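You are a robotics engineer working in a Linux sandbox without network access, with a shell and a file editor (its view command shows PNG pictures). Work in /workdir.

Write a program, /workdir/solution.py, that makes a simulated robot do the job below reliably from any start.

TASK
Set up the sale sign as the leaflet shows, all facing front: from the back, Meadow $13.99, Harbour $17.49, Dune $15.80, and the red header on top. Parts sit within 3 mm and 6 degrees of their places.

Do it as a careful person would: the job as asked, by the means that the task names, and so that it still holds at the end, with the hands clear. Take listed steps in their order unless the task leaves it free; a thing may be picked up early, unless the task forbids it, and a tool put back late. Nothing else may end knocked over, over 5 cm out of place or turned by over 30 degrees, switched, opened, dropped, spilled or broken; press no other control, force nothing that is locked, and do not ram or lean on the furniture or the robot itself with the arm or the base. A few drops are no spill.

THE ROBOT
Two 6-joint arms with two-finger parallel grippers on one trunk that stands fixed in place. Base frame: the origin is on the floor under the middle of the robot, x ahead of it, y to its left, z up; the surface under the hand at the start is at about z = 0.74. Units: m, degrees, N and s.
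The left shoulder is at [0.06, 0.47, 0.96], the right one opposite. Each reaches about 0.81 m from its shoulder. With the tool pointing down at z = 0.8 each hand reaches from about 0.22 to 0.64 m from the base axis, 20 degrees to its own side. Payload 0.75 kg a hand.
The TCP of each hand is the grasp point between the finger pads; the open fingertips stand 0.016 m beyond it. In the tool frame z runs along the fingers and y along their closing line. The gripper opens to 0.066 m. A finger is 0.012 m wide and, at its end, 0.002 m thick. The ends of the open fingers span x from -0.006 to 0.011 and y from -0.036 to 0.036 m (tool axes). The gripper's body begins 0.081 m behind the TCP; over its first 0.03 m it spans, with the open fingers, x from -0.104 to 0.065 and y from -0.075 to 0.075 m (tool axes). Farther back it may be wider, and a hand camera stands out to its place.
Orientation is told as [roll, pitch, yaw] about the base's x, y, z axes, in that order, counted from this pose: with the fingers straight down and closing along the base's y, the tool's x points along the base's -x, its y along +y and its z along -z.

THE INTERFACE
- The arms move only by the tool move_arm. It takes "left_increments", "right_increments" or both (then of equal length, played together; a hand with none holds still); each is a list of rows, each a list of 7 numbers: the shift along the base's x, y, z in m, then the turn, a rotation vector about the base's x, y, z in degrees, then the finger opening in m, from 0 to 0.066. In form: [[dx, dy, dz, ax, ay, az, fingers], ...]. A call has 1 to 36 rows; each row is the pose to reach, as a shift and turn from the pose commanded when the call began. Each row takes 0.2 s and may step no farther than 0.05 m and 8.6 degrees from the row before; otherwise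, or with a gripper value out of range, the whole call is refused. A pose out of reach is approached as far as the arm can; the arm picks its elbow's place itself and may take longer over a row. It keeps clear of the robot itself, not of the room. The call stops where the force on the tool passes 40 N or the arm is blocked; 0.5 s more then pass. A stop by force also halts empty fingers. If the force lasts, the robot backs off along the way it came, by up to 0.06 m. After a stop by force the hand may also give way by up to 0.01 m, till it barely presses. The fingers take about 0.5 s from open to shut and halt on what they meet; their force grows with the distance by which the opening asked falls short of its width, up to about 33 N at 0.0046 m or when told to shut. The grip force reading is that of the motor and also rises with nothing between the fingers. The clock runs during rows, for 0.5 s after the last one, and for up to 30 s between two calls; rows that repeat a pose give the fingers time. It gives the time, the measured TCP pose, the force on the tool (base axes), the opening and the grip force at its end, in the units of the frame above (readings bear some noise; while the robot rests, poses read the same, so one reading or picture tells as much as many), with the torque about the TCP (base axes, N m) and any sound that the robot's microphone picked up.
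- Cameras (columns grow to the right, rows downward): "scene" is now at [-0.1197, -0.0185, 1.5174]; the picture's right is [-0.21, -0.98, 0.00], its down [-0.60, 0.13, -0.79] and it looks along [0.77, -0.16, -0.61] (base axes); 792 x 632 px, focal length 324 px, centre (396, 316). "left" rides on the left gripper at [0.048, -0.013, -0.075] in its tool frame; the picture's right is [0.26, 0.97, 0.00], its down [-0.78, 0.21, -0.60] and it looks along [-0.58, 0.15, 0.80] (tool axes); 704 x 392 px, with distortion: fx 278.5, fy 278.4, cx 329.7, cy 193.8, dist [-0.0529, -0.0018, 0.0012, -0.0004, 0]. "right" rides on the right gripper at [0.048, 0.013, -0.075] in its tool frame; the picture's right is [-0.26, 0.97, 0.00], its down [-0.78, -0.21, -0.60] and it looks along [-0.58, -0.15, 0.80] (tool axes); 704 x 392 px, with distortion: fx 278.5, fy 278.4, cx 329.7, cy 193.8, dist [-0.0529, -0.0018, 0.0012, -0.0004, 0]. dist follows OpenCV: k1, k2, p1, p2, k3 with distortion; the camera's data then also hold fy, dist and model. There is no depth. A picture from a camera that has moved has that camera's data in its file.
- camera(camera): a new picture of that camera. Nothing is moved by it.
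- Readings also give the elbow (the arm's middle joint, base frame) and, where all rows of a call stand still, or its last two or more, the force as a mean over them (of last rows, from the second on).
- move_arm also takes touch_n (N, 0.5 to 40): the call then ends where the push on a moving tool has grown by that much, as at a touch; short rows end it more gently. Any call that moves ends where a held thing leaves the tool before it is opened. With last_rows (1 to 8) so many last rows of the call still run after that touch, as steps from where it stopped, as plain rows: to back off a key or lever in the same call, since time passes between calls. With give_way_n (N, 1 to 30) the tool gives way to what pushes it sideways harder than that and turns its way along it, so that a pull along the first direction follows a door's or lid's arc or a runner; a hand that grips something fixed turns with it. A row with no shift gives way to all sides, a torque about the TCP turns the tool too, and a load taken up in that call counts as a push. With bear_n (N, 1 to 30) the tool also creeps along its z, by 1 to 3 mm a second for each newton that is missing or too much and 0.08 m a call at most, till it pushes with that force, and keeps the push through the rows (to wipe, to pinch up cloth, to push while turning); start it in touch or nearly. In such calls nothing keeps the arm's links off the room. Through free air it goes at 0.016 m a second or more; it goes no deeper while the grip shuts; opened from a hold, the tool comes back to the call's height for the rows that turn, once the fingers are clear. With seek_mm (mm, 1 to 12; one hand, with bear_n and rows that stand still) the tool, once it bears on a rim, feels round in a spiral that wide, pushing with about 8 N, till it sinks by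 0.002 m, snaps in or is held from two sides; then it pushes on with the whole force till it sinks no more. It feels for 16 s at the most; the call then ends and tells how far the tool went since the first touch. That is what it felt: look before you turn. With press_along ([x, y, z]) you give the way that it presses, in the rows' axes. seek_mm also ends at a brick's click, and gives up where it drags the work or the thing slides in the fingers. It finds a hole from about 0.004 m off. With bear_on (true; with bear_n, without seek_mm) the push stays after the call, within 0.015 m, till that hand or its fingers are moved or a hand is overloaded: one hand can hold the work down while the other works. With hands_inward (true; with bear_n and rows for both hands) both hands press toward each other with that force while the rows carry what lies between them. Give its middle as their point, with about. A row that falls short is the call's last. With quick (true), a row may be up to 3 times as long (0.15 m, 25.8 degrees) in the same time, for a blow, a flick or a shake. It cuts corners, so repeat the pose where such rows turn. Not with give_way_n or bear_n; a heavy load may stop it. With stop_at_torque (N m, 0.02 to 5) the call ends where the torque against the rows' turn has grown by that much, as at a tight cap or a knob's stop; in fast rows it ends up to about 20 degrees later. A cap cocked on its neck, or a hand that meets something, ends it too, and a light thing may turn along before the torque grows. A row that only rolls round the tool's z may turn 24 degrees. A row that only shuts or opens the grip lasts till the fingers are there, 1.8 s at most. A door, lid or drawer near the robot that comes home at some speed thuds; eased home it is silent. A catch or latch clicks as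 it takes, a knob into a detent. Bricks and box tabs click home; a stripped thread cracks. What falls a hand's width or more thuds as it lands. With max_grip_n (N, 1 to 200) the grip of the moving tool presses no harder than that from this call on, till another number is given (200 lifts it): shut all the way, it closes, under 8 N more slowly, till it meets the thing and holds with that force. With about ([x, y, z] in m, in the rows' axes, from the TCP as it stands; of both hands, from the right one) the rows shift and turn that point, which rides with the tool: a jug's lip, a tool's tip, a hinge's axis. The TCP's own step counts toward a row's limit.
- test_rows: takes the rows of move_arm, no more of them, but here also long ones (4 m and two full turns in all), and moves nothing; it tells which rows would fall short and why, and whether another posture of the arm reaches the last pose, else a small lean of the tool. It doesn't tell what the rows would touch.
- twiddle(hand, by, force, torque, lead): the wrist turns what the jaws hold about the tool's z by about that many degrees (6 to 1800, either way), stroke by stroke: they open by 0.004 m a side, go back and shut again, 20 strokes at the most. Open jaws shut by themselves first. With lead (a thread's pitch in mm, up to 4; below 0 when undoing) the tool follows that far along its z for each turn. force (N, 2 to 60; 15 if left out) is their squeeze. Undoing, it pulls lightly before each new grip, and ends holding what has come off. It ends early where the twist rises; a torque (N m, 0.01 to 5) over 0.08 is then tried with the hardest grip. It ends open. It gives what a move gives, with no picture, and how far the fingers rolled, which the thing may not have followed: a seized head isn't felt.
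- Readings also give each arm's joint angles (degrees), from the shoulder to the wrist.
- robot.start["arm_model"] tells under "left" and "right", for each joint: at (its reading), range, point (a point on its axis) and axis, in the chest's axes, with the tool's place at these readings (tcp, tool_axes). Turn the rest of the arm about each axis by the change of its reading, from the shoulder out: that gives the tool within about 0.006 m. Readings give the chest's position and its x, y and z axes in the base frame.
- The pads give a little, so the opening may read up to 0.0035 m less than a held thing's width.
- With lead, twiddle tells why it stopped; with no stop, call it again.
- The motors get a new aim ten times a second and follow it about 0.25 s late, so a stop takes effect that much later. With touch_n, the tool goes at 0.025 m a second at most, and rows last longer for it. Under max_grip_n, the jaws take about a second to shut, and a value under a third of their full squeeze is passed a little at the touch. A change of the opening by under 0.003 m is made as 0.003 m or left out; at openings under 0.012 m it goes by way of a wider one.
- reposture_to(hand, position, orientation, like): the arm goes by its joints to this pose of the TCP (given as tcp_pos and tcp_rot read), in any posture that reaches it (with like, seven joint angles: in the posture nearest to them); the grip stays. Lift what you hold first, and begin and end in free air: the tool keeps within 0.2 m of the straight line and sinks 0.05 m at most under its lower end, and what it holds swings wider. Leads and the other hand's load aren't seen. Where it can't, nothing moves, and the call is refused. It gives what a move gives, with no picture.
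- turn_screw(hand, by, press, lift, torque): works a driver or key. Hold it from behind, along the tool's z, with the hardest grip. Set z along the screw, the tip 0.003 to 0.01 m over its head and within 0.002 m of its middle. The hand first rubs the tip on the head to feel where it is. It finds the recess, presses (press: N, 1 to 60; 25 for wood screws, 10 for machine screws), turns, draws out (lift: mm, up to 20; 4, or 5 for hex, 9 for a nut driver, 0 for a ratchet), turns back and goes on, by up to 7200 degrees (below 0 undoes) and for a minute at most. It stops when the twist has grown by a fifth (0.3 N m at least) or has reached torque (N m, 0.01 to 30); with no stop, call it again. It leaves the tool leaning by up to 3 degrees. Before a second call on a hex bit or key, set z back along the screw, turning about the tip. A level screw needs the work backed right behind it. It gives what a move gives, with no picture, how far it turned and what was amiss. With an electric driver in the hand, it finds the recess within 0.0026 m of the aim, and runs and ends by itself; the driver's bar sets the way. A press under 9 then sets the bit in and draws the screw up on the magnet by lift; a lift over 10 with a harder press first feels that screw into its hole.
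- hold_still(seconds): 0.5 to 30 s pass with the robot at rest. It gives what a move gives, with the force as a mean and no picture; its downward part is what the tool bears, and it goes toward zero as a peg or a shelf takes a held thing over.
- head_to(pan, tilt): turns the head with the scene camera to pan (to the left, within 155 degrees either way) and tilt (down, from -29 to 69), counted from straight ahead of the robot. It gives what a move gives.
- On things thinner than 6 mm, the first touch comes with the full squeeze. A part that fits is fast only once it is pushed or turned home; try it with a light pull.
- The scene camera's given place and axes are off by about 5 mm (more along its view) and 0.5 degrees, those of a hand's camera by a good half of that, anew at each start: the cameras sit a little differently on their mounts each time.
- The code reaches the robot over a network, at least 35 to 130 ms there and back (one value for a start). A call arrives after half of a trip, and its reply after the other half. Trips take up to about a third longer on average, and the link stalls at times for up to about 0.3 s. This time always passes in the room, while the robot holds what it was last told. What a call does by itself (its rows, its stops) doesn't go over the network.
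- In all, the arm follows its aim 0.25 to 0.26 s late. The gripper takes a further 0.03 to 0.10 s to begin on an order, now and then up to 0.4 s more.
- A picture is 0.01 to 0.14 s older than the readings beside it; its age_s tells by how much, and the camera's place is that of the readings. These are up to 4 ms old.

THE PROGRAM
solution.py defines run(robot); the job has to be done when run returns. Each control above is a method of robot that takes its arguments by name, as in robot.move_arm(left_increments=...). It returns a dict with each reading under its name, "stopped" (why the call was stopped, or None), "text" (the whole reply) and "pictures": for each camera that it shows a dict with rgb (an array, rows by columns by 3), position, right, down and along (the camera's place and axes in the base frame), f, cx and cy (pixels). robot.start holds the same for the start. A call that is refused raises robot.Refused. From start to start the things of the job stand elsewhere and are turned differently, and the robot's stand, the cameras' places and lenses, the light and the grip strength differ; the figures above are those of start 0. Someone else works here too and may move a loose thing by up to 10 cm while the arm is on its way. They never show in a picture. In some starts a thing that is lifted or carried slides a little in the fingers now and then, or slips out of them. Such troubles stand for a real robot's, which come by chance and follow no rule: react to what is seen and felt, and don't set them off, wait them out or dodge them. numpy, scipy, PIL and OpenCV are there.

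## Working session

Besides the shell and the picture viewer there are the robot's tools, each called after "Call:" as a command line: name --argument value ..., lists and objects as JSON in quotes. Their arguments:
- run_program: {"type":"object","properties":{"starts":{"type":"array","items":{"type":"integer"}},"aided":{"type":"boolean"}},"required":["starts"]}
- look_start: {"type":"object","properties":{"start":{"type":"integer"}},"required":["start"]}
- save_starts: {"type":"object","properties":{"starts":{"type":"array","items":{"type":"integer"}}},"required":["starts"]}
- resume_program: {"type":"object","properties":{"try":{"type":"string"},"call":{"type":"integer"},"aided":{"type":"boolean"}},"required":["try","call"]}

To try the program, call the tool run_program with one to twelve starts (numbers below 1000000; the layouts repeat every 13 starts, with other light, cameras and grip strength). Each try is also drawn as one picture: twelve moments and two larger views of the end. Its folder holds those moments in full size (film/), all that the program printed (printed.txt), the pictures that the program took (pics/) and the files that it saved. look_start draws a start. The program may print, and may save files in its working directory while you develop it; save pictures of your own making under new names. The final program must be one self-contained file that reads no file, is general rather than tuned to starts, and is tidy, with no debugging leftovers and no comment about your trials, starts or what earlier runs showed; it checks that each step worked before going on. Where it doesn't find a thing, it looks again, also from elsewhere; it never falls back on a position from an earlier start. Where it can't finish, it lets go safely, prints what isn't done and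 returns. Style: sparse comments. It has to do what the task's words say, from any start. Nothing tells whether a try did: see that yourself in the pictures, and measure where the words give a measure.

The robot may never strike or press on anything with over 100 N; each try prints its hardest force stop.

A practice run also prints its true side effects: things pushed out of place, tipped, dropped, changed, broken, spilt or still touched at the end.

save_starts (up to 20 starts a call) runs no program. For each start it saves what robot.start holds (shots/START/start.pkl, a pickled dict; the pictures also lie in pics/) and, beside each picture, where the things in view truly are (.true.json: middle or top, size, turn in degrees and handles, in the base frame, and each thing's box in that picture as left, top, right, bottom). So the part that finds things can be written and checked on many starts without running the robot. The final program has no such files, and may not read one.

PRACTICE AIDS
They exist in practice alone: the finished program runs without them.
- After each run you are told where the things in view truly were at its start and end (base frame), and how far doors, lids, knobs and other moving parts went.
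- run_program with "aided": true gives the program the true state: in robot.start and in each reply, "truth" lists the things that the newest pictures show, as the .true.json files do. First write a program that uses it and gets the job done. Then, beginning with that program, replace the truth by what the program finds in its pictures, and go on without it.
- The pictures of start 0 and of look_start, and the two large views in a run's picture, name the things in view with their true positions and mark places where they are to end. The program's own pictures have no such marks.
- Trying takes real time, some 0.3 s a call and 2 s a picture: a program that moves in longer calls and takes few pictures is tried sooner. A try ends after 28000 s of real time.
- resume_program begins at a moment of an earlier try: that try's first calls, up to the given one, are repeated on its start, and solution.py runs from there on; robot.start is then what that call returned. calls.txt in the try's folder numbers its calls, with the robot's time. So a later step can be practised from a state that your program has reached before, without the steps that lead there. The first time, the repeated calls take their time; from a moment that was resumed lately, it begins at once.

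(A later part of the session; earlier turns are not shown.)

Call:
run_program --starts '[64,65,66,67,68,69,70,71,72,73,74,75]'

```text
start 64: the program ran to its end; ended at 1062 s after 593 calls; force stops 0; side effects: none; picture: runs/030_start64/film.png
truly, at the start (base frame, m): dune style block middle [0.394, -0.198, 0.754], turned -84.0 degrees; harbour style block middle [0.589, -0.406, 0.754], turned -101.0 degrees; meadow style block middle [0.642, -0.3, 0.754], turned -80.0 degrees; number one cube middle [0.558, 0.149, 0.754], turned -93.0 degrees; number five cube middle [0.598, 0.214, 0.754], turned -83.0 degrees; number eight cube middle [0.676, 0.103, 0.754], turned -70.0 degrees; number zero cube middle [0.411, -0.292, 0.754], turned -80.0 degrees; number one cube middle [0.478, -0.395, 0.754], turned -87.0 degrees; number seven cube middle [0.57, 0.054, 0.754], turned -83.0 degrees; number four cube middle [0.618, 0.065, 0.754], turned -78.0 degrees; number nine cube middle [0.494, 0.078, 0.754], turned -107.0 degrees; number one cube middle [0.488, 0.285, 0.754], turned -57.0 degrees; number three cube middle [0.599, 0.279, 0.754], turned -109.0 degrees; number nine cube middle [0.438, 0.074, 0.754], turned -90.0 degrees; number nine cube middle [0.473, 0.21, 0.754], turned -80.0 degrees; sale header middle [0.706, -0.353, 0.781], turned -85.0 degrees
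truly, at the end (base frame, m): dune style block middle [0.505, -0.026, 0.767], turned -90.0 degrees; harbour style block middle [0.57, -0.026, 0.779], turned -90.0 degrees; meadow style block middle [0.636, -0.026, 0.791], turned -91.0 degrees; number one cube middle [0.505, -0.098, 0.767], turned -90.0 degrees; number five cube middle [0.505, -0.129, 0.767], turned -90.0 degrees; number eight cube middle [0.504, -0.172, 0.767], turned -90.0 degrees; number zero cube middle [0.504, -0.204, 0.767], turned -90.0 degrees; number one cube middle [0.57, -0.098, 0.779], turned -90.0 degrees; number seven cube middle [0.57, -0.13, 0.779], turned -90.0 degrees; number four cube middle [0.57, -0.172, 0.779], turned -90.0 degrees; number nine cube middle [0.636, -0.204, 0.791], turned -90.0 degrees; number one cube middle [0.637, -0.097, 0.791], turned -90.0 degrees; number three cube middle [0.636, -0.13, 0.791], turned -90.0 degrees; number nine cube middle [0.636, -0.171, 0.791], turned -89.0 degrees; number nine cube middle [0.57, -0.204, 0.779], turned -90.0 degrees; sale header middle [0.683, -0.11, 0.819], turned -90.0 degrees
The sign is set up.
cpu 92

start 65: the program ran to its end; ended at 1050 s after 584 calls; force stops 0; side effects: none; picture: runs/030_start65/film.png
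truly, at the start (base frame, m): dune style block middle [0.421, -0.331, 0.754], turned -61.0 degrees; harbour style block middle [0.571, -0.4, 0.754], turned -98.0 degrees; meadow style block middle [0.609, -0.319, 0.754], turned -92.0 degrees; number one cube middle [0.552, 0.139, 0.754], turned -109.0 degrees; number five cube middle [0.699, 0.145, 0.754], turned -67.0 degrees; number eight cube middle [0.639, 0.069, 0.754], turned -117.0 degrees; number zero cube middle [0.504, -0.292, 0.754], turned -84.0 degrees; number one cube middle [0.497, -0.465, 0.754], turned -65.0 degrees; number seven cube middle [0.545, 0.079, 0.754], turned -82.0 degrees; number four cube middle [0.638, 0.156, 0.754], turned -106.0 degrees; number nine cube middle [0.387, 0.057, 0.754], turned -120.0 degrees; number one cube middle [0.415, 0.232, 0.754], turned -61.0 degrees; number three cube middle [0.615, 0.296, 0.754], turned -89.0 degrees; number nine cube middle [0.48, 0.073, 0.754], turned -124.0 degrees; number nine cube middle [0.545, 0.296, 0.754], turned -120.0 degrees; sale header middle [0.677, -0.387, 0.781], turned -95.0 degrees
truly, at the end (base frame, m): dune style block middle [0.504, -0.026, 0.767], turned -90.0 degrees; harbour style block middle [0.57, -0.025, 0.779], turned -90.0 degrees; meadow style block middle [0.637, -0.025, 0.791], turned -90.0 degrees; number one cube middle [0.505, -0.096, 0.767], turned -90.0 degrees; number five cube middle [0.505, -0.129, 0.767], turned -90.0 degrees; number eight cube middle [0.505, -0.171, 0.767], turned -91.0 degrees; number zero cube middle [0.504, -0.203, 0.767], turned -90.0 degrees; number one cube middle [0.637, -0.097, 0.791], turned -91.0 degrees; number seven cube middle [0.571, -0.129, 0.779], turned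 -89.0 degrees; number four cube middle [0.57, -0.171, 0.779], turned -90.0 degrees; number nine cube middle [0.637, -0.171, 0.791], turned -89.0 degrees; number one cube middle [0.57, -0.097, 0.779], turned -90.0 degrees; number three cube middle [0.636, -0.129, 0.791], turned -90.0 degrees; number nine cube middle [0.637, -0.203, 0.791], turned -90.0 degrees; number nine cube middle [0.571, -0.203, 0.779], turned -90.0 degrees; sale header middle [0.683, -0.109, 0.819], turned -90.0 degrees
Trouble: the 3 is not where it was, or can't be reached.
The sign is set up.
cpu 98

start 66: the program ran to its end; ended at 1127 s after 661 calls; force stops 0; side effects: none; picture: runs/030_start66/film.png
truly, at the start (base frame, m): dune style block middle [0.434, -0.341, 0.754], turned -97.0 degrees; harbour style block middle [0.577, -0.417, 0.754], turned -101.0 degrees; meadow style block middle [0.597, -0.342, 0.754], turned -91.0 degrees; number one cube middle [0.659, 0.16, 0.754], turned -103.0 degrees; number five cube middle [0.675, 0.096, 0.754], turned -70.0 degrees; number eight cube middle [0.609, 0.051, 0.754], turned -92.0 degrees; number zero cube middle [0.545, -0.273, 0.754], turned -66.0 degrees; number one cube middle [0.353, -0.384, 0.754], turned -104.0 degrees; number seven cube middle [0.415, -0.033, 0.754], turned -97.0 degrees; number four cube middle [0.562, 0.144, 0.754], turned -96.0 degrees; number nine cube middle [0.426, 0.025, 0.754], turned -125.0 degrees; number one cube middle [0.444, 0.267, 0.754], turned -126.0 degrees; number three cube middle [0.601, 0.254, 0.754], turned -126.0 degrees; number nine cube middle [0.425, 0.177, 0.754], turned -62.0 degrees; number nine cube middle [0.664, 0.307, 0.754], turned -97.0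 degrees; sale header middle [0.696, -0.377, 0.781], turned -58.0 degrees
truly, at the end (base frame, m): dune style block middle [0.504, -0.026, 0.767], turned -90.0 degrees; harbour style block middle [0.571, -0.025, 0.779], turned -90.0 degrees; meadow style block middle [0.637, -0.026, 0.791], turned -90.0 degrees; number one cube middle [0.505, -0.097, 0.767], turned -90.0 degrees; number five cube middle [0.505, -0.129, 0.767], turned -90.0 degrees; number eight cube middle [0.505, -0.172, 0.767], turned -90.0 degrees; number zero cube middle [0.504, -0.204, 0.767], turned -90.0 degrees; number one cube middle [0.571, -0.097, 0.779], turned -89.0 degrees; number seven cube middle [0.57, -0.13, 0.779], turned -89.0 degrees; number four cube middle [0.571, -0.172, 0.779], turned -90.0 degrees; number nine cube middle [0.636, -0.204, 0.791], turned -90.0 degrees; number one cube middle [0.637, -0.097, 0.791], turned -91.0 degrees; number three cube middle [0.636, -0.13, 0.791], turned -90.0 degrees; number nine cube middle [0.637, -0.171, 0.791], turned -90.0 degrees; number nine cube middle [0.571, -0.204, 0.779], turned -90.0 degrees; sale header middle [0.683, -0.11, 0.819], turned -90.0 degrees
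The sign is set up.
cpu 95

start 67: the program ran to its end; ended at 727 s after 444 calls; force stops 0; side effects: none; picture: runs/030_start67/film.png
truly, at the start (base frame, m): dune style block middle [0.377, -0.024, 0.754], turned -65.0 degrees; harbour style block middle [0.579, -0.249, 0.754], turned -81.0 degrees; meadow style block middle [0.594, -0.107, 0.754], turned -79.0 degrees; number one cube middle [0.526, 0.357, 0.754], turned -95.0 degrees; number five cube middle [0.659, 0.404, 0.754], turned -86.0 degrees; number eight cube middle [0.613, 0.266, 0.754], turned -75.0 degrees; number zero cube middle [0.519, -0.117, 0.754], turned -61.0 degrees; number one cube middle [0.379, -0.095, 0.754], turned -115.0 degrees; number seven cube middle [0.547, 0.311, 0.754], turned -102.0 degrees; number four cube middle [0.664, 0.306, 0.754], turned -91.0 degrees; number nine cube middle [0.452, 0.256, 0.754], turned -74.0 degrees; number one cube middle [0.559, 0.517, 0.754], turned -100.0 degrees; number three cube middle [0.719, 0.385, 0.754], turned -92.0 degrees; number nine cube middle [0.427, 0.389, 0.754], turned -85.0 degrees; number nine cube middle [0.476, 0.452, 0.754], turned -105.0 degrees; sale header middle [0.667, -0.182, 0.781], turned -97.0 degrees
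truly, at the end (base frame, m): dune style block middle [0.504, 0.174, 0.767], turned -89.0 degrees; harbour style block middle [0.57, 0.174, 0.779], turned -90.0 degrees; meadow style block middle [0.636, 0.174, 0.791], turned -90.0 degrees; number one cube middle [0.504, 0.102, 0.767], turned -90.0 degrees; number five cube middle [0.504, 0.07, 0.767], turned -90.0 degrees; number eight cube middle [0.504, 0.028, 0.767], turned -90.0 degrees; number zero cube middle [0.504, -0.005, 0.767], turned -90.0 degrees; number one cube middle [0.636, 0.102, 0.791], turned -90.0 degrees; number seven cube middle [0.57, 0.069, 0.779], turned -89.0 degrees; number four cube middle [0.57, 0.028, 0.779], turned -90.0 degrees; number nine cube middle [0.636, -0.005, 0.791], turned -90.0 degrees; number one cube middle [0.569, 0.102, 0.779], turned -90.0 degrees; number three cube middle [0.636, 0.069, 0.791], turned -90.0 degrees; number nine cube middle [0.57, -0.004, 0.779], turned -90.0 degrees; number nine cube middle [0.635, 0.028, 0.791], turned -90.0 degrees; sale header middle [0.682, 0.091, 0.819], turned -90.0 degrees
Trouble: the meadow is not where it was, or can't be reached.
The sign is set up.
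cpu 76

start 68: the program ran to its end; ended at 1099 s after 624 calls; force stops 0; side effects: none; picture: runs/030_start68/film.png
truly, at the start (base frame, m): dune style block middle [0.483, -0.293, 0.754], turned -125.0 degrees; harbour style block middle [0.542, -0.42, 0.754], turned -72.0 degrees; meadow style block middle [0.608, -0.289, 0.754], turned -92.0 degrees; number one cube middle [0.418, 0.044, 0.754], turned -70.0 degrees; number five cube middle [0.665, 0.224, 0.754], turned -66.0 degrees; number eight cube middle [0.69, 0.093, 0.754], turned -46.0 degrees; number zero cube middle [0.418, -0.288, 0.754], turned -86.0 degrees; number one cube middle [0.394, -0.354, 0.754], turned -71.0 degrees; number seven cube middle [0.604, 0.069, 0.754], turned -103.0 degrees; number four cube middle [0.533, 0.104, 0.754], turned -84.0 degrees; number nine cube middle [0.534, 0.05, 0.754], turned -97.0 degrees; number one cube middle [0.408, 0.255, 0.754], turned -118.0 degrees; number three cube middle [0.599, 0.312, 0.754], turned -107.0 degrees; number nine cube middle [0.417, 0.157, 0.754], turned -83.0 degrees; number nine cube middle [0.593, 0.162, 0.754], turned -100.0 degrees; sale header middle [0.675, -0.393, 0.781], turned -97.0 degrees
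truly, at the end (base frame, m): dune style block middle [0.504, -0.026, 0.767], turned -90.0 degrees; harbour style block middle [0.57, -0.026, 0.779], turned -90.0 degrees; meadow style block middle [0.636, -0.026, 0.791], turned -90.0 degrees; number one cube middle [0.637, -0.097, 0.791], turned -90.0 degrees; number five cube middle [0.504, -0.13, 0.767], turned -91.0 degrees; number eight cube middle [0.503, -0.172, 0.767], turned -90.0 degrees; number zero cube middle [0.504, -0.203, 0.767], turned -90.0 degrees; number one cube middle [0.57, -0.098, 0.779], turned -91.0 degrees; number seven cube middle [0.57, -0.13, 0.779], turned -90.0 degrees; number four cube middle [0.57, -0.172, 0.779], turned -91.0 degrees; number nine cube middle [0.569, -0.204, 0.779], turned -90.0 degrees; number one cube middle [0.505, -0.097, 0.767], turned -90.0 degrees; number three cube middle [0.636, -0.13, 0.791], turned -90.0 degrees; number nine cube middle [0.636, -0.171, 0.791], turned -90.0 degrees; number nine cube middle [0.635, -0.204, 0.791], turned -90.0 degrees; sale header middle [0.682, -0.109, 0.819], turned -90.0 degrees
Trouble: the 9 is not gripped well, or is stuck.
Trouble: the 9 is not where it was, or can't be reached.
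The sign is set up.
cpu 114

start 69: the program ran to its end; ended at 895 s after 526 calls; force stops 0; side effects: none; picture: runs/030_start69/film.png
truly, at the start (base frame, m): dune style block middle [0.349, -0.208, 0.754], turned -67.0 degrees; harbour style block middle [0.563, -0.459, 0.754], turned -86.0 degrees; meadow style block middle [0.608, -0.313, 0.754], turned -83.0 degrees; number one cube middle [0.411, 0.021, 0.754], turned -131.0 degrees; number five cube middle [0.659, 0.154, 0.754], turned -98.0 degrees; number eight cube middle [0.662, 0.096, 0.754], turned -70.0 degrees; number zero cube middle [0.533, -0.274, 0.754], turned -82.0 degrees; number one cube middle [0.386, -0.361, 0.754], turned -122.0 degrees; number seven cube middle [0.545, 0.123, 0.754], turned -100.0 degrees; number four cube middle [0.565, 0.054, 0.754], turned -108.0 degrees; number nine cube middle [0.487, 0.086, 0.754], turned -82.0 degrees; number one cube middle [0.369, 0.172, 0.754], turned -110.0 degrees; number three cube middle [0.479, 0.287, 0.754], turned -58.0 degrees; number nine cube middle [0.405, 0.121, 0.754], turned -120.0 degrees; number nine cube middle [0.638, 0.307, 0.754], turned -74.0 degrees; sale header middle [0.676, -0.389, 0.781], turned -101.0 degrees
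truly, at the end (base frame, m): dune style block middle [0.504, -0.026, 0.767], turned -90.0 degrees; harbour style block middle [0.57, -0.026, 0.779], turned -90.0 degrees; meadow style block middle [0.636, -0.025, 0.791], turned -90.0 degrees; number one cube middle [0.571, -0.098, 0.779], turned -89.0 degrees; number five cube middle [0.504, -0.13, 0.767], turned -90.0 degrees; number eight cube middle [0.505, -0.172, 0.767], turned -90.0 degrees; number zero cube middle [0.505, -0.204, 0.767], turned -90.0 degrees; number one cube middle [0.637, -0.096, 0.791], turned -90.0 degrees; number seven cube middle [0.57, -0.13, 0.779], turned -89.0 degrees; number four cube middle [0.571, -0.172, 0.779], turned -90.0 degrees; number nine cube middle [0.637, -0.171, 0.791], turned -90.0 degrees; number one cube middle [0.504, -0.098, 0.767], turned -89.0 degrees; number three cube middle [0.636, -0.129, 0.791], turned -90.0 degrees; number nine cube middle [0.637, -0.203, 0.791], turned -90.0 degrees; number nine cube middle [0.572, -0.204, 0.779], turned -90.0 degrees; sale header middle [0.683, -0.109, 0.819], turned -90.0 degrees
The sign is set up.
cpu 88

start 70: the program ran to its end; ended at 1342 s after 752 calls; force stops 0; side effects: none; picture: runs/030_start70/film.png
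truly, at the start (base frame, m): dune style block middle [0.391, -0.204, 0.754], turned -81.0 degrees; harbour style block middle [0.428, -0.404, 0.754], turned -93.0 degrees; meadow style block middle [0.597, -0.337, 0.754], turned -76.0 degrees; number one cube middle [0.423, 0.093, 0.754], turned -126.0 degrees; number five cube middle [0.729, 0.188, 0.754], turned -56.0 degrees; number eight cube middle [0.632, 0.053, 0.754], turned -70.0 degrees; number zero cube middle [0.444, -0.312, 0.754], turned -120.0 degrees; number one cube middle [0.521, -0.384, 0.754], turned -93.0 degrees; number seven cube middle [0.537, 0.08, 0.754], turned -57.0 degrees; number four cube middle [0.56, 0.139, 0.754], turned -134.0 degrees; number nine cube middle [0.613, 0.139, 0.754], turned -107.0 degrees; number one cube middle [0.424, 0.15, 0.754], turned -65.0 degrees; number three cube middle [0.608, 0.235, 0.754], turned -108.0 degrees; number nine cube middle [0.452, 0.211, 0.754], turned -85.0 degrees; number nine cube middle [0.54, 0.298, 0.754], turned -57.0 degrees; sale header middle [0.674, -0.381, 0.781], turned -91.0 degrees
truly, at the end (base frame, m): dune style block middle [0.504, -0.026, 0.767], turned -90.0 degrees; harbour style block middle [0.569, -0.027, 0.779], turned -90.0 degrees; meadow style block middle [0.636, -0.026, 0.791], turned -90.0 degrees; number one cube middle [0.503, -0.098, 0.767], turned -90.0 degrees; number five cube middle [0.504, -0.13, 0.767], turned -90.0 degrees; number eight cube middle [0.504, -0.173, 0.767], turned -90.0 degrees; number zero cube middle [0.504, -0.205, 0.767], turned -90.0 degrees; number one cube middle [0.569, -0.098, 0.779], turned -90.0 degrees; number seven cube middle [0.57, -0.13, 0.779], turned -90.0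 degrees; number four cube middle [0.57, -0.172, 0.779], turned -90.0 degrees; number nine cube middle [0.57, -0.204, 0.779], turned -90.0 degrees; number one cube middle [0.636, -0.097, 0.791], turned -90.0 degrees; number three cube middle [0.635, -0.13, 0.791], turned -90.0 degrees; number nine cube middle [0.637, -0.171, 0.791], turned -90.0 degrees; number nine cube middle [0.637, -0.204, 0.791], turned -90.0 degrees; sale header middle [0.682, -0.109, 0.819], turned -90.0 degrees
The sign is set up.
cpu 147

start 71: the program ran to its end; ended at 1627 s after 917 calls; force stops 0; side effects: none; picture: runs/030_start71/film.png
truly, at the start (base frame, m): dune style block middle [0.42, -0.262, 0.754], turned -78.0 degrees; harbour style block middle [0.491, -0.322, 0.754], turned -105.0 degrees; meadow style block middle [0.589, -0.315, 0.754], turned -95.0 degrees; number one cube middle [0.432, 0.082, 0.754], turned -105.0 degrees; number five cube middle [0.699, 0.128, 0.754], turned -66.0 degrees; number eight cube middle [0.652, 0.072, 0.754], turned -95.0 degrees; number zero cube middle [0.545, -0.344, 0.754], turned -96.0 degrees; number one cube middle [0.523, -0.455, 0.754], turned -129.0 degrees; number seven cube middle [0.607, 0.084, 0.754], turned -99.0 degrees; number four cube middle [0.544, 0.118, 0.754], turned -78.0 degrees; number nine cube middle [0.439, 0.007, 0.754], turned -90.0 degrees; number one cube middle [0.399, 0.141, 0.754], turned -51.0 degrees; number three cube middle [0.682, 0.184, 0.754], turned -119.0 degrees; number nine cube middle [0.374, 0.087, 0.754], turned -85.0 degrees; number nine cube middle [0.497, 0.186, 0.754], turned -92.0 degrees; sale header middle [0.676, -0.393, 0.781], turned -89.0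 degrees
truly, at the end (base frame, m): dune style block middle [0.504, -0.026, 0.767], turned -90.0 degrees; harbour style block middle [0.57, -0.026, 0.779], turned -90.0 degrees; meadow style block middle [0.703, 0.041, 0.753], turned -177.0 degrees; number one cube middle [0.57, -0.098, 0.779], turned -89.0 degrees; number five cube middle [0.504, -0.13, 0.767], turned -90.0 degrees; number eight cube middle [0.504, -0.172, 0.767], turned -90.0 degrees; number zero cube middle [0.504, -0.204, 0.767], turned -90.0 degrees; number one cube middle [0.637, -0.097, 0.791], turned -90.0 degrees; number seven cube middle [0.571, -0.13, 0.779], turned -89.0 degrees; number four cube middle [0.57, -0.172, 0.779], turned -90.0 degrees; number nine cube middle [0.637, -0.171, 0.791], turned -90.0 degrees; number one cube middle [0.504, -0.098, 0.767], turned -90.0 degrees; number three cube middle [0.636, -0.13, 0.791], turned -90.0 degrees; number nine cube middle [0.636, -0.204, 0.791], turned -90.0 degrees; number nine cube middle [0.571, -0.204, 0.779], turned -90.0 degrees; sale header middle [0.683, -0.11, 0.819], turned -90.0 degrees
Trouble: stopped in row 6 (right hand): the held thing left the tool; the commanded pose is now the measured one.
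Trouble: the meadow has left the fingers.
Trouble: the meadow is not gripped well, or is stuck.
Trouble: the meadow is not gripped well, or is stuck.
Trouble: the meadow is not gripped well, or is stuck.
Trouble: the meadow is not gripped well, or is stuck.
Trouble: the meadow is not gripped well, or is stuck.
Trouble: the meadow is not gripped well, or is stuck.
Trouble: the meadow is not gripped well, or is stuck.
Trouble: the meadow is not gripped well, or is stuck.
Trouble: the meadow is not where it was, or can't be reached.
Trouble: the meadow is not gripped well, or is stuck.
Trouble: the meadow is not gripped well, or is stuck.
Trouble: the meadow is not gripped well, or is stuck.
Trouble: the meadow is not gripped well, or is stuck.
Trouble: the meadow is not where it was, or can't be reached.
Trouble: the meadow is not where it was, or can't be reached.
Not done: meadow in the back row
cpu 196

start 72: the program ran to its end; ended at 991 s after 561 calls; force stops 0; side effects: none; picture: runs/030_start72/film.png
truly, at the start (base frame, m): dune style block middle [0.443, -0.303, 0.754], turned -92.0 degrees; harbour style block middle [0.529, -0.423, 0.754], turned -98.0 degrees; meadow style block middle [0.602, -0.361, 0.754], turned -77.0 degrees; number one cube middle [0.413, 0.063, 0.754], turned -109.0 degrees; number five cube middle [0.674, 0.238, 0.754], turned -51.0 degrees; number eight cube middle [0.67, 0.094, 0.754], turned -76.0 degrees; number zero cube middle [0.536, -0.324, 0.754], turned -105.0 degrees; number one cube middle [0.428, -0.409, 0.754], turned -103.0 degrees; number seven cube middle [0.543, 0.059, 0.754], turned -103.0 degrees; number four cube middle [0.654, 0.172, 0.754], turned -96.0 degrees; number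 nine cube middle [0.562, 0.145, 0.754], turned -118.0 degrees; number one cube middle [0.565, 0.312, 0.754], turned -80.0 degrees; number three cube middle [0.617, 0.308, 0.754], turned -80.0 degrees; number nine cube middle [0.459, 0.219, 0.754], turned -83.0 degrees; number nine cube middle [0.594, 0.213, 0.754], turned -87.0 degrees; sale header middle [0.701, -0.373, 0.781], turned -84.0 degrees
truly, at the end (base frame, m): dune style block middle [0.504, -0.026, 0.767], turned -90.0 degrees; harbour style block middle [0.57, -0.026, 0.779], turned -91.0 degrees; meadow style block middle [0.636, -0.025, 0.791], turned -89.0 degrees; number one cube middle [0.57, -0.098, 0.779], turned -90.0 degrees; number five cube middle [0.504, -0.13, 0.767], turned -90.0 degrees; number eight cube middle [0.505, -0.172, 0.767], turned -90.0 degrees; number zero cube middle [0.505, -0.204, 0.767], turned -90.0 degrees; number one cube middle [0.637, -0.096, 0.791], turned -90.0 degrees; number seven cube middle [0.57, -0.129, 0.779], turned -90.0 degrees; number four cube middle [0.571, -0.172, 0.779], turned -90.0 degrees; number nine cube middle [0.571, -0.204, 0.779], turned -90.0 degrees; number one cube middle [0.504, -0.098, 0.767], turned -90.0 degrees; number three cube middle [0.636, -0.13, 0.791], turned -90.0 degrees; number nine cube middle [0.637, -0.171, 0.791], turned -91.0 degrees; number nine cube middle [0.637, -0.204, 0.791], turned -90.0 degrees; sale header middle [0.683, -0.108, 0.819], turned -90.0 degrees
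Trouble: the 3 is not where it was, or can't be reached.
The sign is set up.
cpu 107

start 73: the program ran to its end; ended at 1036 s after 594 calls; force stops 0; side effects: none; picture: runs/030_start73/film.png
truly, at the start (base frame, m): dune style block middle [0.419, -0.303, 0.754], turned -115.0 degrees; harbour style block middle [0.594, -0.456, 0.754], turned -93.0 degrees; meadow style block middle [0.601, -0.29, 0.754], turned -81.0 degrees; number one cube middle [0.436, 0.013, 0.754], turned -109.0 degrees; number five cube middle [0.684, 0.133, 0.754], turned -120.0 degrees; number eight cube middle [0.633, 0.089, 0.754], turned -64.0 degrees; number zero cube middle [0.511, -0.28, 0.754], turned -66.0 degrees; number one cube middle [0.597, -0.364, 0.754], turned -124.0 degrees; number seven cube middle [0.536, 0.084, 0.754], turned -113.0 degrees; number four cube middle [0.594, 0.151, 0.754], turned -122.0 degrees; number nine cube middle [0.443, 0.067, 0.754], turned -82.0 degrees; number one cube middle [0.347, 0.244, 0.754], turned -117.0 degrees; number three cube middle [0.477, 0.269, 0.754], turned -55.0 degrees; number nine cube middle [0.391, 0.176, 0.754], turned -82.0 degrees; number nine cube middle [0.613, 0.314, 0.754], turned -109.0 degrees; sale header middle [0.663, -0.351, 0.781], turned -87.0 degrees
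truly, at the end (base frame, m): dune style block middle [0.504, -0.026, 0.767], turned -89.0 degrees; harbour style block middle [0.57, -0.026, 0.779], turned -90.0 degrees; meadow style block middle [0.636, -0.026, 0.791], turned -90.0 degrees; number one cube middle [0.57, -0.098, 0.779], turned -90.0 degrees; number five cube middle [0.504, -0.13, 0.767], turned -90.0 degrees; number eight cube middle [0.504, -0.172, 0.767], turned -90.0 degrees; number zero cube middle [0.504, -0.204, 0.767], turned -90.0 degrees; number one cube middle [0.637, -0.097, 0.791], turned -90.0 degrees; number seven cube middle [0.57, -0.13, 0.779], turned -89.0 degrees; number four cube middle [0.57, -0.172, 0.779], turned -90.0 degrees; number nine cube middle [0.637, -0.171, 0.791], turned -90.0 degrees; number one cube middle [0.504, -0.098, 0.767], turned -90.0 degrees; number three cube middle [0.636, -0.13, 0.791], turned -90.0 degrees; number nine cube middle [0.636, -0.204, 0.791], turned -90.0 degrees; number nine cube middle [0.57, -0.204, 0.779], turned -90.0 degrees; sale header middle [0.683, -0.11, 0.819], turned -90.0 degrees
The sign is set up.
cpu 103

start 74: the program ran to its end; ended at 1079 s after 594 calls; force stops 0; side effects: none; picture: runs/030_start74/film.png
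truly, at the start (base frame, m): dune style block middle [0.357, -0.251, 0.754], turned -86.0 degrees; harbour style block middle [0.421, -0.391, 0.754], turned -99.0 degrees; meadow style block middle [0.603, -0.345, 0.754], turned -100.0 degrees; number one cube middle [0.427, 0.106, 0.754], turned -76.0 degrees; number five cube middle [0.727, 0.206, 0.754], turned -79.0 degrees; number eight cube middle [0.622, 0.091, 0.754], turned -95.0 degrees; number zero cube middle [0.478, -0.337, 0.754], turned -73.0 degrees; number one cube middle [0.61, -0.437, 0.754], turned -63.0 degrees; number seven cube middle [0.561, 0.051, 0.754], turned -94.0 degrees; number four cube middle [0.574, 0.113, 0.754], turned -95.0 degrees; number nine cube middle [0.37, -0.021, 0.754], turned -85.0 degrees; number one cube middle [0.35, 0.214, 0.754], turned -71.0 degrees; number three cube middle [0.632, 0.291, 0.754], turned -78.0 degrees; number nine cube middle [0.481, 0.238, 0.754], turned -116.0 degrees; number nine cube middle [0.574, 0.285, 0.754], turned -63.0 degrees; sale header middle [0.672, -0.369, 0.781], turned -94.0 degrees
truly, at the end (base frame, m): dune style block middle [0.505, -0.026, 0.767], turned -90.0 degrees; harbour style block middle [0.57, -0.026, 0.779], turned -90.0 degrees; meadow style block middle [0.636, -0.026, 0.791], turned -90.0 degrees; number one cube middle [0.57, -0.098, 0.779], turned -90.0 degrees; number five cube middle [0.504, -0.13, 0.767], turned -90.0 degrees; number eight cube middle [0.504, -0.172, 0.767], turned -90.0 degrees; number zero cube middle [0.504, -0.204, 0.767], turned -90.0 degrees; number one cube middle [0.637, -0.097, 0.791], turned -90.0 degrees; number seven cube middle [0.57, -0.13, 0.779], turned -90.0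 degrees; number four cube middle [0.57, -0.172, 0.779], turned -90.0 degrees; number nine cube middle [0.637, -0.171, 0.791], turned -90.0 degrees; number one cube middle [0.505, -0.098, 0.767], turned -90.0 degrees; number three cube middle [0.636, -0.13, 0.791], turned -90.0 degrees; number nine cube middle [0.571, -0.204, 0.779], turned -90.0 degrees; number nine cube middle [0.637, -0.204, 0.791], turned -90.0 degrees; sale header middle [0.683, -0.11, 0.819], turned -90.0 degrees
Trouble: the 7 is not where it was, or can't be reached.
The sign is set up.
cpu 100

start 75: the program ran to its end; ended at 929 s after 528 calls; force stops 0; side effects: none; picture: runs/030_start75/film.png
truly, at the start (base frame, m): dune style block middle [0.444, -0.332, 0.754], turned -64.0 degrees; harbour style block middle [0.53, -0.403, 0.754], turned -85.0 degrees; meadow style block middle [0.64, -0.31, 0.754], turned -115.0 degrees; number one cube middle [0.428, 0.061, 0.754], turned -103.0 degrees; number five cube middle [0.532, 0.153, 0.754], turned -56.0 degrees; number eight cube middle [0.603, 0.071, 0.754], turned -108.0 degrees; number zero cube middle [0.558, -0.306, 0.754], turned -73.0 degrees; number one cube middle [0.48, -0.443, 0.754], turned -101.0 degrees; number seven cube middle [0.427, -0.034, 0.754], turned -119.0 degrees; number four cube middle [0.657, 0.178, 0.754], turned -77.0 degrees; number nine cube middle [0.505, 0.071, 0.754], turned -74.0 degrees; number one cube middle [0.383, 0.199, 0.754], turned -126.0 degrees; number three cube middle [0.644, 0.247, 0.754], turned -53.0 degrees; number nine cube middle [0.409, 0.121, 0.754], turned -107.0 degrees; number nine cube middle [0.454, 0.231, 0.754], turned -93.0 degrees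; sale header middle [0.759, -0.383, 0.781], turned -117.0 degrees
truly, at the end (base frame, m): dune style block middle [0.504, -0.026, 0.767], turned -90.0 degrees; harbour style block middle [0.57, -0.026, 0.779], turned -90.0 degrees; meadow style block middle [0.636, -0.026, 0.791], turned -89.0 degrees; number one cube middle [0.57, -0.097, 0.779], turned -91.0 degrees; number five cube middle [0.504, -0.13, 0.767], turned -90.0 degrees; number eight cube middle [0.504, -0.172, 0.767], turned -90.0 degrees; number zero cube middle [0.504, -0.204, 0.767], turned -90.0 degrees; number one cube middle [0.637, -0.097, 0.791], turned -90.0 degrees; number seven cube middle [0.571, -0.13, 0.779], turned -90.0 degrees; number four cube middle [0.57, -0.172, 0.779], turned -90.0 degrees; number nine cube middle [0.571, -0.204, 0.779], turned -90.0 degrees; number one cube middle [0.505, -0.098, 0.767], turned -90.0 degrees; number three cube middle [0.636, -0.13, 0.791], turned -90.0 degrees; number nine cube middle [0.637, -0.171, 0.791], turned -90.0 degrees; number nine cube middle [0.636, -0.204, 0.791], turned -90.0 degrees; sale header middle [0.682, -0.11, 0.819], turned -90.0 degrees
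The sign is set up.
cpu 88
```

```bash
cd /workdir; python3 sm.py 030 | cut -c1-620 | grep -v "slip" | grep -A3 -E "start(68|70|71)"; sed -n '/===== meadow/,/=====.*row/p' runs/030_start71/log.txt | cut -c1-150 | head -48
```

```text
030_start68 ................. |meab@60 T..I...d. |1b@80 T..I...d. |3b@99 T..s..T..I...d. |9b@136 T..s..T..I...d. |9b@175 T..s..T.!T.!T..I...d. |harm@223 T..I...d. |1m@243 T..I...d. |7m@265 T..s..T..I...d. |4m@301 T..s..T..I...d. |9m@338 T..s..T..I...d. |dunf@374 T..I...d. |1f@393 T..s..T..I...d. |5f@429 T..s..T..I...d. |8f@468 T.xs..T..I...d. |0f@506 T..I...d. |H@524 V.T..I...dV.V.ST.V.V.ST.V.V.ST.V.V.ST.V.V.ST.V. ?V.V.V.V.V.
     Trouble: the 9 is not gripped well, or is stuck.
     Trouble: the 9 is not where it was, or can't be reached.
030_start69 ............. |meab@48 T..I...d. |1b@68 T..I...d. |3b@88 T..s..T..I.....d. |9b@129 T..s..T..I...d. |9b@166 T..I...d. |harm@184 T..I...d. |1m@205 T..I...d. |7m@223 T..s..T..I...d. |4m@260 T..s..T..I...d. |9m@298 T..s..T..I...d. |dunf@339 T.xI...d. |1f@357 T..s..T..I...d. |5f@394 T..s..T..I...d. |8f@432 T..sx.T..I...d. |0f@468 T..I...d. |H@488 V.T..I...dV. ?V.V.V.V.V.
030_start70 ........... |meab@44 T..I...d. |1b@64 T..s..T..I.....d. |3b@104 T..s..T..I...d. |9b@141 T..s..T..I...d. |9b@178 T..s..T..I.....d. |harm@219 T..I...d. |1m@239 T..I...d. |7m@257 T..s..T..I...d. |4m@293 T..s..T..I...d. |9m@329 T..s..T..I...d. |dunf@366 T..I...d. |1f@385 T..I...d. |5f@404 T..xs..T..I...d. |8f@445 T.xsx.T..I...d. |0f@481 T..I...d. |H@499 V.T..I...dV.V.ST.V.V.ST.V.V.ST.V.V.ST.V.V.ST.V.V.ST.V.V.ST.V.V.ST.V.V.ST.V. ?V.V.V. |meab@640  |1b@640  |3b@640  |9b@640  |9b@640  |harm@640  |1m@640  |7m@640  |4m@640  |9m@640  |dunf@640  |1f@640  |5f@640  |8f@640  |0f@640  |H@640 V.ST.V.V.ST.V.V.ST.V.V.S
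030_start71 ............... |meab@54 T.!!.T...s..T...s..T..s..T.!T..I..x...........xs..T..I..x..x..x..xd.V.P.V...T..! |1b@258 T..I...d. |3b@279 T..s..T..I...d. |9b@315 T..I...d. |9b@334 T..I...d. |harm@352 T..I...d. |1m@373 T..I...d. |7m@392 T..s..T..I...d. |4m@428 T..s..T..I...d. |9m@465 T..s..T..I...d. |dunf@502 T..I...d. |1f@521 T..s..T..I...d. |5f@558 T..s..T..I...d. |8f@596 T..s..T..I...d. |0f@633 T..I...d. |H@651 V.T..I...dV. ?V.V.V.V. |meab@683 T.!T..!T..!T.!T..!T.....s..T...s..T.!T.!.T.! |1b@805  |3b@805  |9b@805  |9b@805  |harm@805  |1m@805  |7m@805  |4m@805  |9m@805  |dunf@805  |1f@805  |5f@805  |8f@805
     Trouble: stopped in row 6 (right hand): the held thing left the tool; the commanded pose is now the measured o
     Trouble: the meadow has left the fingers.
     Trouble: the meadow is not gripped well, or is stuck.
===== meadow in the back row c54
  -- reach c54
L15 c56 r S0.93/261 [hea mea 0] lean0.0 pitch0.4 z780
Trouble: stopped in row 6 (right hand): the held thing left the tool; the commanded pose is now the measured one.
Trouble: the meadow has left the fingers.
L16 c65 r S0.92/320 [hea 1 0 mea?[-0.8-0.50.]0.0] lean1.2 pitch0.4 z781
  -- reach c65
L17 c67 r S0.85/535 [har 0 mea?[0.80.5-0.]0.0]
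L18 c69 r S0.88/210 [har 0 mea?[0.80.5-0.]0.0]
L19 c76 r Hmea 0.98/0.99 G[0.5 0.1 0.9] y-0.1 r0.4 t-88.5 gap54.8 [har]
  -- set_down c76
L20 c78 r S0.94/554 Hmea 1.00/1.00 G[0.6 0.1 1. ] y-0.0 r0.4 t-88.1 gap54.8 []
L21 c83 r S0.99/734 [dun mea?[-0.80.60.]0.0]
  -- reach c83
L22 c85 r S0.86/795 [mea?[-0.-0.-1.]-0.2]
L23 c87 r S0.85/775 [mea?[-0.-0.-1.]-0.2]
L24 c94 r S0.81/370 Hmea 0.96/0.99 G[ 3.7  0.4 -0.2] y0.7 r0.3 t-130.0 gap54.8 []
  -- set_down c94
L25 c96 r Hmea 1.00/0.99 G[ 3.4  0.4 -0.2] y0.3 r0.3 t-129.6 gap54.8 []
L26 c101 r [dun mea?[-0.21.0.]-0.2]
  -- reach c101
L27 c104 r S0.97/356 [mea?[-0.21.0.]-0.2]
L28 c109 r S0.96/259 Hmea 0.94/0.72 G[ 0.1 -0.2  0.1] y-178.6 r0.5 t52.4 gap54.8 []
  -- set_down c109
L29 c112 r S0.80/496 Hmea 0.92/0.86 G[ 0.3 -0.2  0.2] y-178.3 r0.7 t53.0 gap54.8 []
L30 c117 r S0.82/558 [mea?[0.0.1.]-0.1]
  -- reach c117
L31 c119 r S0.93/914 [dun mea]
Trouble: the meadow is not gripped well, or is stuck.
  -- reach c127
L32 c129 r [9 mea]
L33 c134 r Hmea 0.64/0.76 G[-4.7  0.9  2.7] y0.3 r-0.2 t51.9 gap55.1 [9]
  -- insert c134
L34 c137 r S0.90/499 Hmea 0.61/0.81 G[-6.6 -0.1  3.6] y1.0 r0.2 t49.8 gap55.1 [] off[  3.2   2.7  34.3  10.5 -14.   -2.5]
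L35 c139 r S0.90/372 Hmea 0.58/0.82 G[-7.1 -0.2  3.8] y1.5 r0.3 t49.1 gap55.1 [] off[  0.1   0.9  19.8  11.  -12.3  -1.3]
L36 c142 r S0.90/325 Hmea 0.45/0.87 G[-7.1  0.2  3.9] y0.7 r0.2 t49.0 gap55.1 [] off[-0.5 -1.4 13.1 11.4 -5.   0.6]
L37 c146 r S0.90/504 Hmea 0.60/0.88 G[-7.  -0.2  3.8] y1.4 r0.3 t49.1 gap55.1 [] off[  0.1   1.6  34.5   7.1 -11.8  -1.6]
L38 c148 r S0.84/355 Hmea 0.55/0.69 G[-4.1  0.6  2.5] y1.2 r0.8 t52.1 gap55.1 [] off[-3.8  1.3 17.7  6.5 -8.4 -0.4]
L39 c151 r S0.88/307 Hmea 0.00/0.00 x [] off[-3.8  1.5 17.4  6.6 -8.5 -0.3]
L40 c155 r S0.90/467 Hmea 0.63/0.76 G[-3.8  0.5  2.4] y1.2 r-0.0 t53.0 gap55.1 [] off[ -0.1   1.4  35.    8.1 -11.   -0.5]
L41 c157 r S0.91/321 Hmea 0.51/0.67 G[-3.6  0.3  1.9] y-0.3 r0.0 t55.1 gap55.1 [] off[ 0.1  1.8 18.4  6.9 -9.5  0.7]
L42 c160 r S0.84/296 Hmea 0.00/0.00 x [] off[-0.1  1.8 18.2  6.8 -9.6  0.7]
L43 c164 r S0.90/520 Hmea 0.62/0.83 G[-3.6  0.4  2.3] y0.9 r0.2 t53.5 gap55.1 [] off[ -1.1  -1.1  37.5  15.4 -13.2  -2.7]
L44 c166 r S0.90/374 Hmea 0.55/0.79 G[-3.9  0.4  2.4] y1.1 r0.0 t52.9 gap55.1 [] off[  0.7   0.9  24.5  15.7 -12.4  -1.7]
L45 c169 r S0.79/229 Hmea 0.53/0.84 G[-6.9 -0.5  3.7] y2.1 r0.6 t49.3 gap55.1 [] off[ 1.9 -1.9 11.1 14.9 -8.7 -1.8]
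L46 c173 r S0.90/486 Hmea 0.61/0.85 G[-7.1 -0.2  3.8] y1.1 r0.4 t49.0 gap55.1 [] off[ -0.2   1.4  32.2   5.8 -12.2   0.2]
L47 c175 r S0.88/360 Hmea 0.57/0.81 G[-6.8 -0.   3.8] y1.1 r0.3 t48.9 gap55.1 [] off[  0.7   1.6  18.1   5.3 -11.7  -0.6]
L48 c178 r S0.93/328 Hmea 0.40/0.90 G[-7.   0.2  3.7] y0.9 r0.2 t49.5 gap55.1 [] off[ 0.5  0.5  9.1  4.6 -0.7  0.8]
```

```bash
cd /workdir; sed -n '/===== meadow/,/=====.*row/p' runs/030_start71/log.txt | cut -c1-150 | sed -n '49,92p'; cd runs/030_start71; python3 -c "
import cv2,numpy as np
ims=[cv2.imread('L%03d.jpg'%n) for n in (19,22,28,30,31,32,33,36)]
cv2.imwrite('/tmp/m.png',np.vstack([np.hstack(ims[i:i+2]) for i in (0,2,4,6)]))"
```

```text
  -- set_down c180
L49 c182 r Hmea 0.60/0.87 G[-6.7 -0.3  3.6] y1.0 r0.2 t49.7 gap55.1 [1]
L50 c187 r [1 9 mea]
  -- reach c187
L51 c189 r [1 9 mea]
L52 c195 r Hmea 0.59/0.88 G[-3.2 -0.2  0.9] y-1.1 r-0.7 t51.4 gap54.8 [1]
  -- insert c195
L53 c197 r S0.92/520 Hmea 0.60/0.81 G[-4.4 -0.2  1.5] y0.4 r-0.2 t49.9 gap54.8 [] off[  1.6   0.5  37.4  11.  -13.   -2.7]
L54 c199 r S0.90/368 Hmea 0.57/0.79 G[-4.9 -0.1  1.7] y0.4 r-0.3 t49.2 gap54.8 [] off[  0.7   0.6  20.1  11.3 -12.3  -1.1]
L55 c202 r S0.90/321 Hmea 0.43/0.93 G[-4.8  0.1  1.6] y-0.1 r-0.2 t49.2 gap54.8 [] off[-1.3 -1.3 12.9 11.1 -4.8  0.5]
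L56 c206 r S0.91/498 Hmea 0.59/0.80 G[-4.9 -0.3  1.7] y0.5 r-0.2 t49.2 gap54.8 [] off[  0.5   2.2  35.3   7.2 -12.1  -1.3]
L57 c208 r S0.88/352 Hmea 0.57/0.78 G[-4.6 -0.   1.6] y0.1 r-0.3 t49.4 gap54.8 [] off[ -0.7   3.   18.5   7.4 -11.   -0.1]
L58 c212 r S0.90/330 Hmea 0.45/0.86 G[-4.8  0.1  1.6] y-0.1 r-0.2 t49.3 gap54.8 [] off[-0.2  0.3 11.2  7.4 -4.2  0.6]
L59 c216 r S0.88/491 Hmea 0.59/0.81 G[-5.  -0.3  1.7] y0.2 r-0.1 t49.3 gap54.8 [] off[  1.    1.5  31.8   7.1 -11.9  -0.9]
L60 c218 r S0.86/353 Hmea 0.57/0.81 G[-4.6  0.2  1.6] y-0.3 r-0.2 t49.4 gap54.8 [] off[ -0.5   2.7  18.7   7.2 -11.4   0.1]
L61 c221 r S0.90/332 Hmea 0.45/0.87 G[-4.8  0.1  1.6] y-0.0 r-0.2 t49.4 gap54.8 [] off[ 0.2  1.  11.1  7.4 -4.1 -0. ]
L62 c225 r S0.92/497 Hmea 0.60/0.76 G[-4.8 -0.2  1.6] y0.6 r-0.2 t49.3 gap54.8 [] off[  0.6   2.7  36.7   7.5 -12.3  -1.1]
L63 c227 r S0.88/349 Hmea 0.56/0.82 G[-4.5  0.   1.5] y-0.3 r-0.2 t49.7 gap54.8 [] off[ -1.3   3.1  16.8   7.1 -10.8   0.4]
L64 c230 r S0.88/320 Hmea 0.46/0.89 G[-4.8  0.   1.6] y0.2 r-0.1 t49.3 gap54.8 [] off[ 2.7 -2.   9.9  7.3 -4.4 -0.2]
  -- drop_in c231
L65 c234 r S0.94/589 []
  -- view c234
L66 c236 r S0.97/534 [8 5 3]
  -- press c236
L67 c238 r []
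  -- view c240
L68 c242 r S0.96/527 [8 5]
L69 c244 r S0.96/956 [7 8 2]
L70 c246 r S0.90/1310 [9 1 0 mea?[-1.-0.-0.1]0.0] off[ -0.6   0.5   1.5   3.7 -94.5   0.4]
  -- reach c246
L71 c248 r S0.78/830 [8 5 3 mea?[-1.-0.-0.2]0.0] off[  -2.4   -0.2    0.8    2.9 -102.8   -1.1]
L72 c250 r S0.84/833 [8 5 3 mea?[-1.-0.-0.3]0.0] off[  -1.8   -0.3    1.     2.6 -105.8   -1. ]
Trouble: the meadow is not gripped well, or is stuck.
===== 1 in the back row c258
===== meadow in the back row c683
  -- reach c683
L196 c685 r S0.85/864 [hea 9 3 1 mea?[-1.0.0.]0.0] lean-0.1 pitch-0.3 z818 off[ -2.3   0.    4.8  -0.2 -89.    0. ]
Trouble: the meadow is not gripped well, or is stuck.
  -- reach c693
L197 c695 r S0.88/899 [hea 9 3 1 mea?[1.0.0.]0.0] lean-0.2 pitch-0.1 z818 off[  -2.3    0.7    4.8 -126.6   -1.5 -125.8]
L198 c697 r S0.92/706 [hea 9 3 1 mea?[1.-0.-0.]0.0] lean-0.1 pitch-0.2 z818 off[ -2.    0.3   4.6 127.2  -0.2 126.1]
Trouble: the meadow is not gripped well, or is stuck.
  -- reach c705
L199 c707 r S0.91/694 [hea 9 3 1 mea?[1.0.10.]0.0] lean-0.1 pitch-0.1 z818 off[  -0.4    1.     4.4 -125.1   -2.3 -125.6]
```

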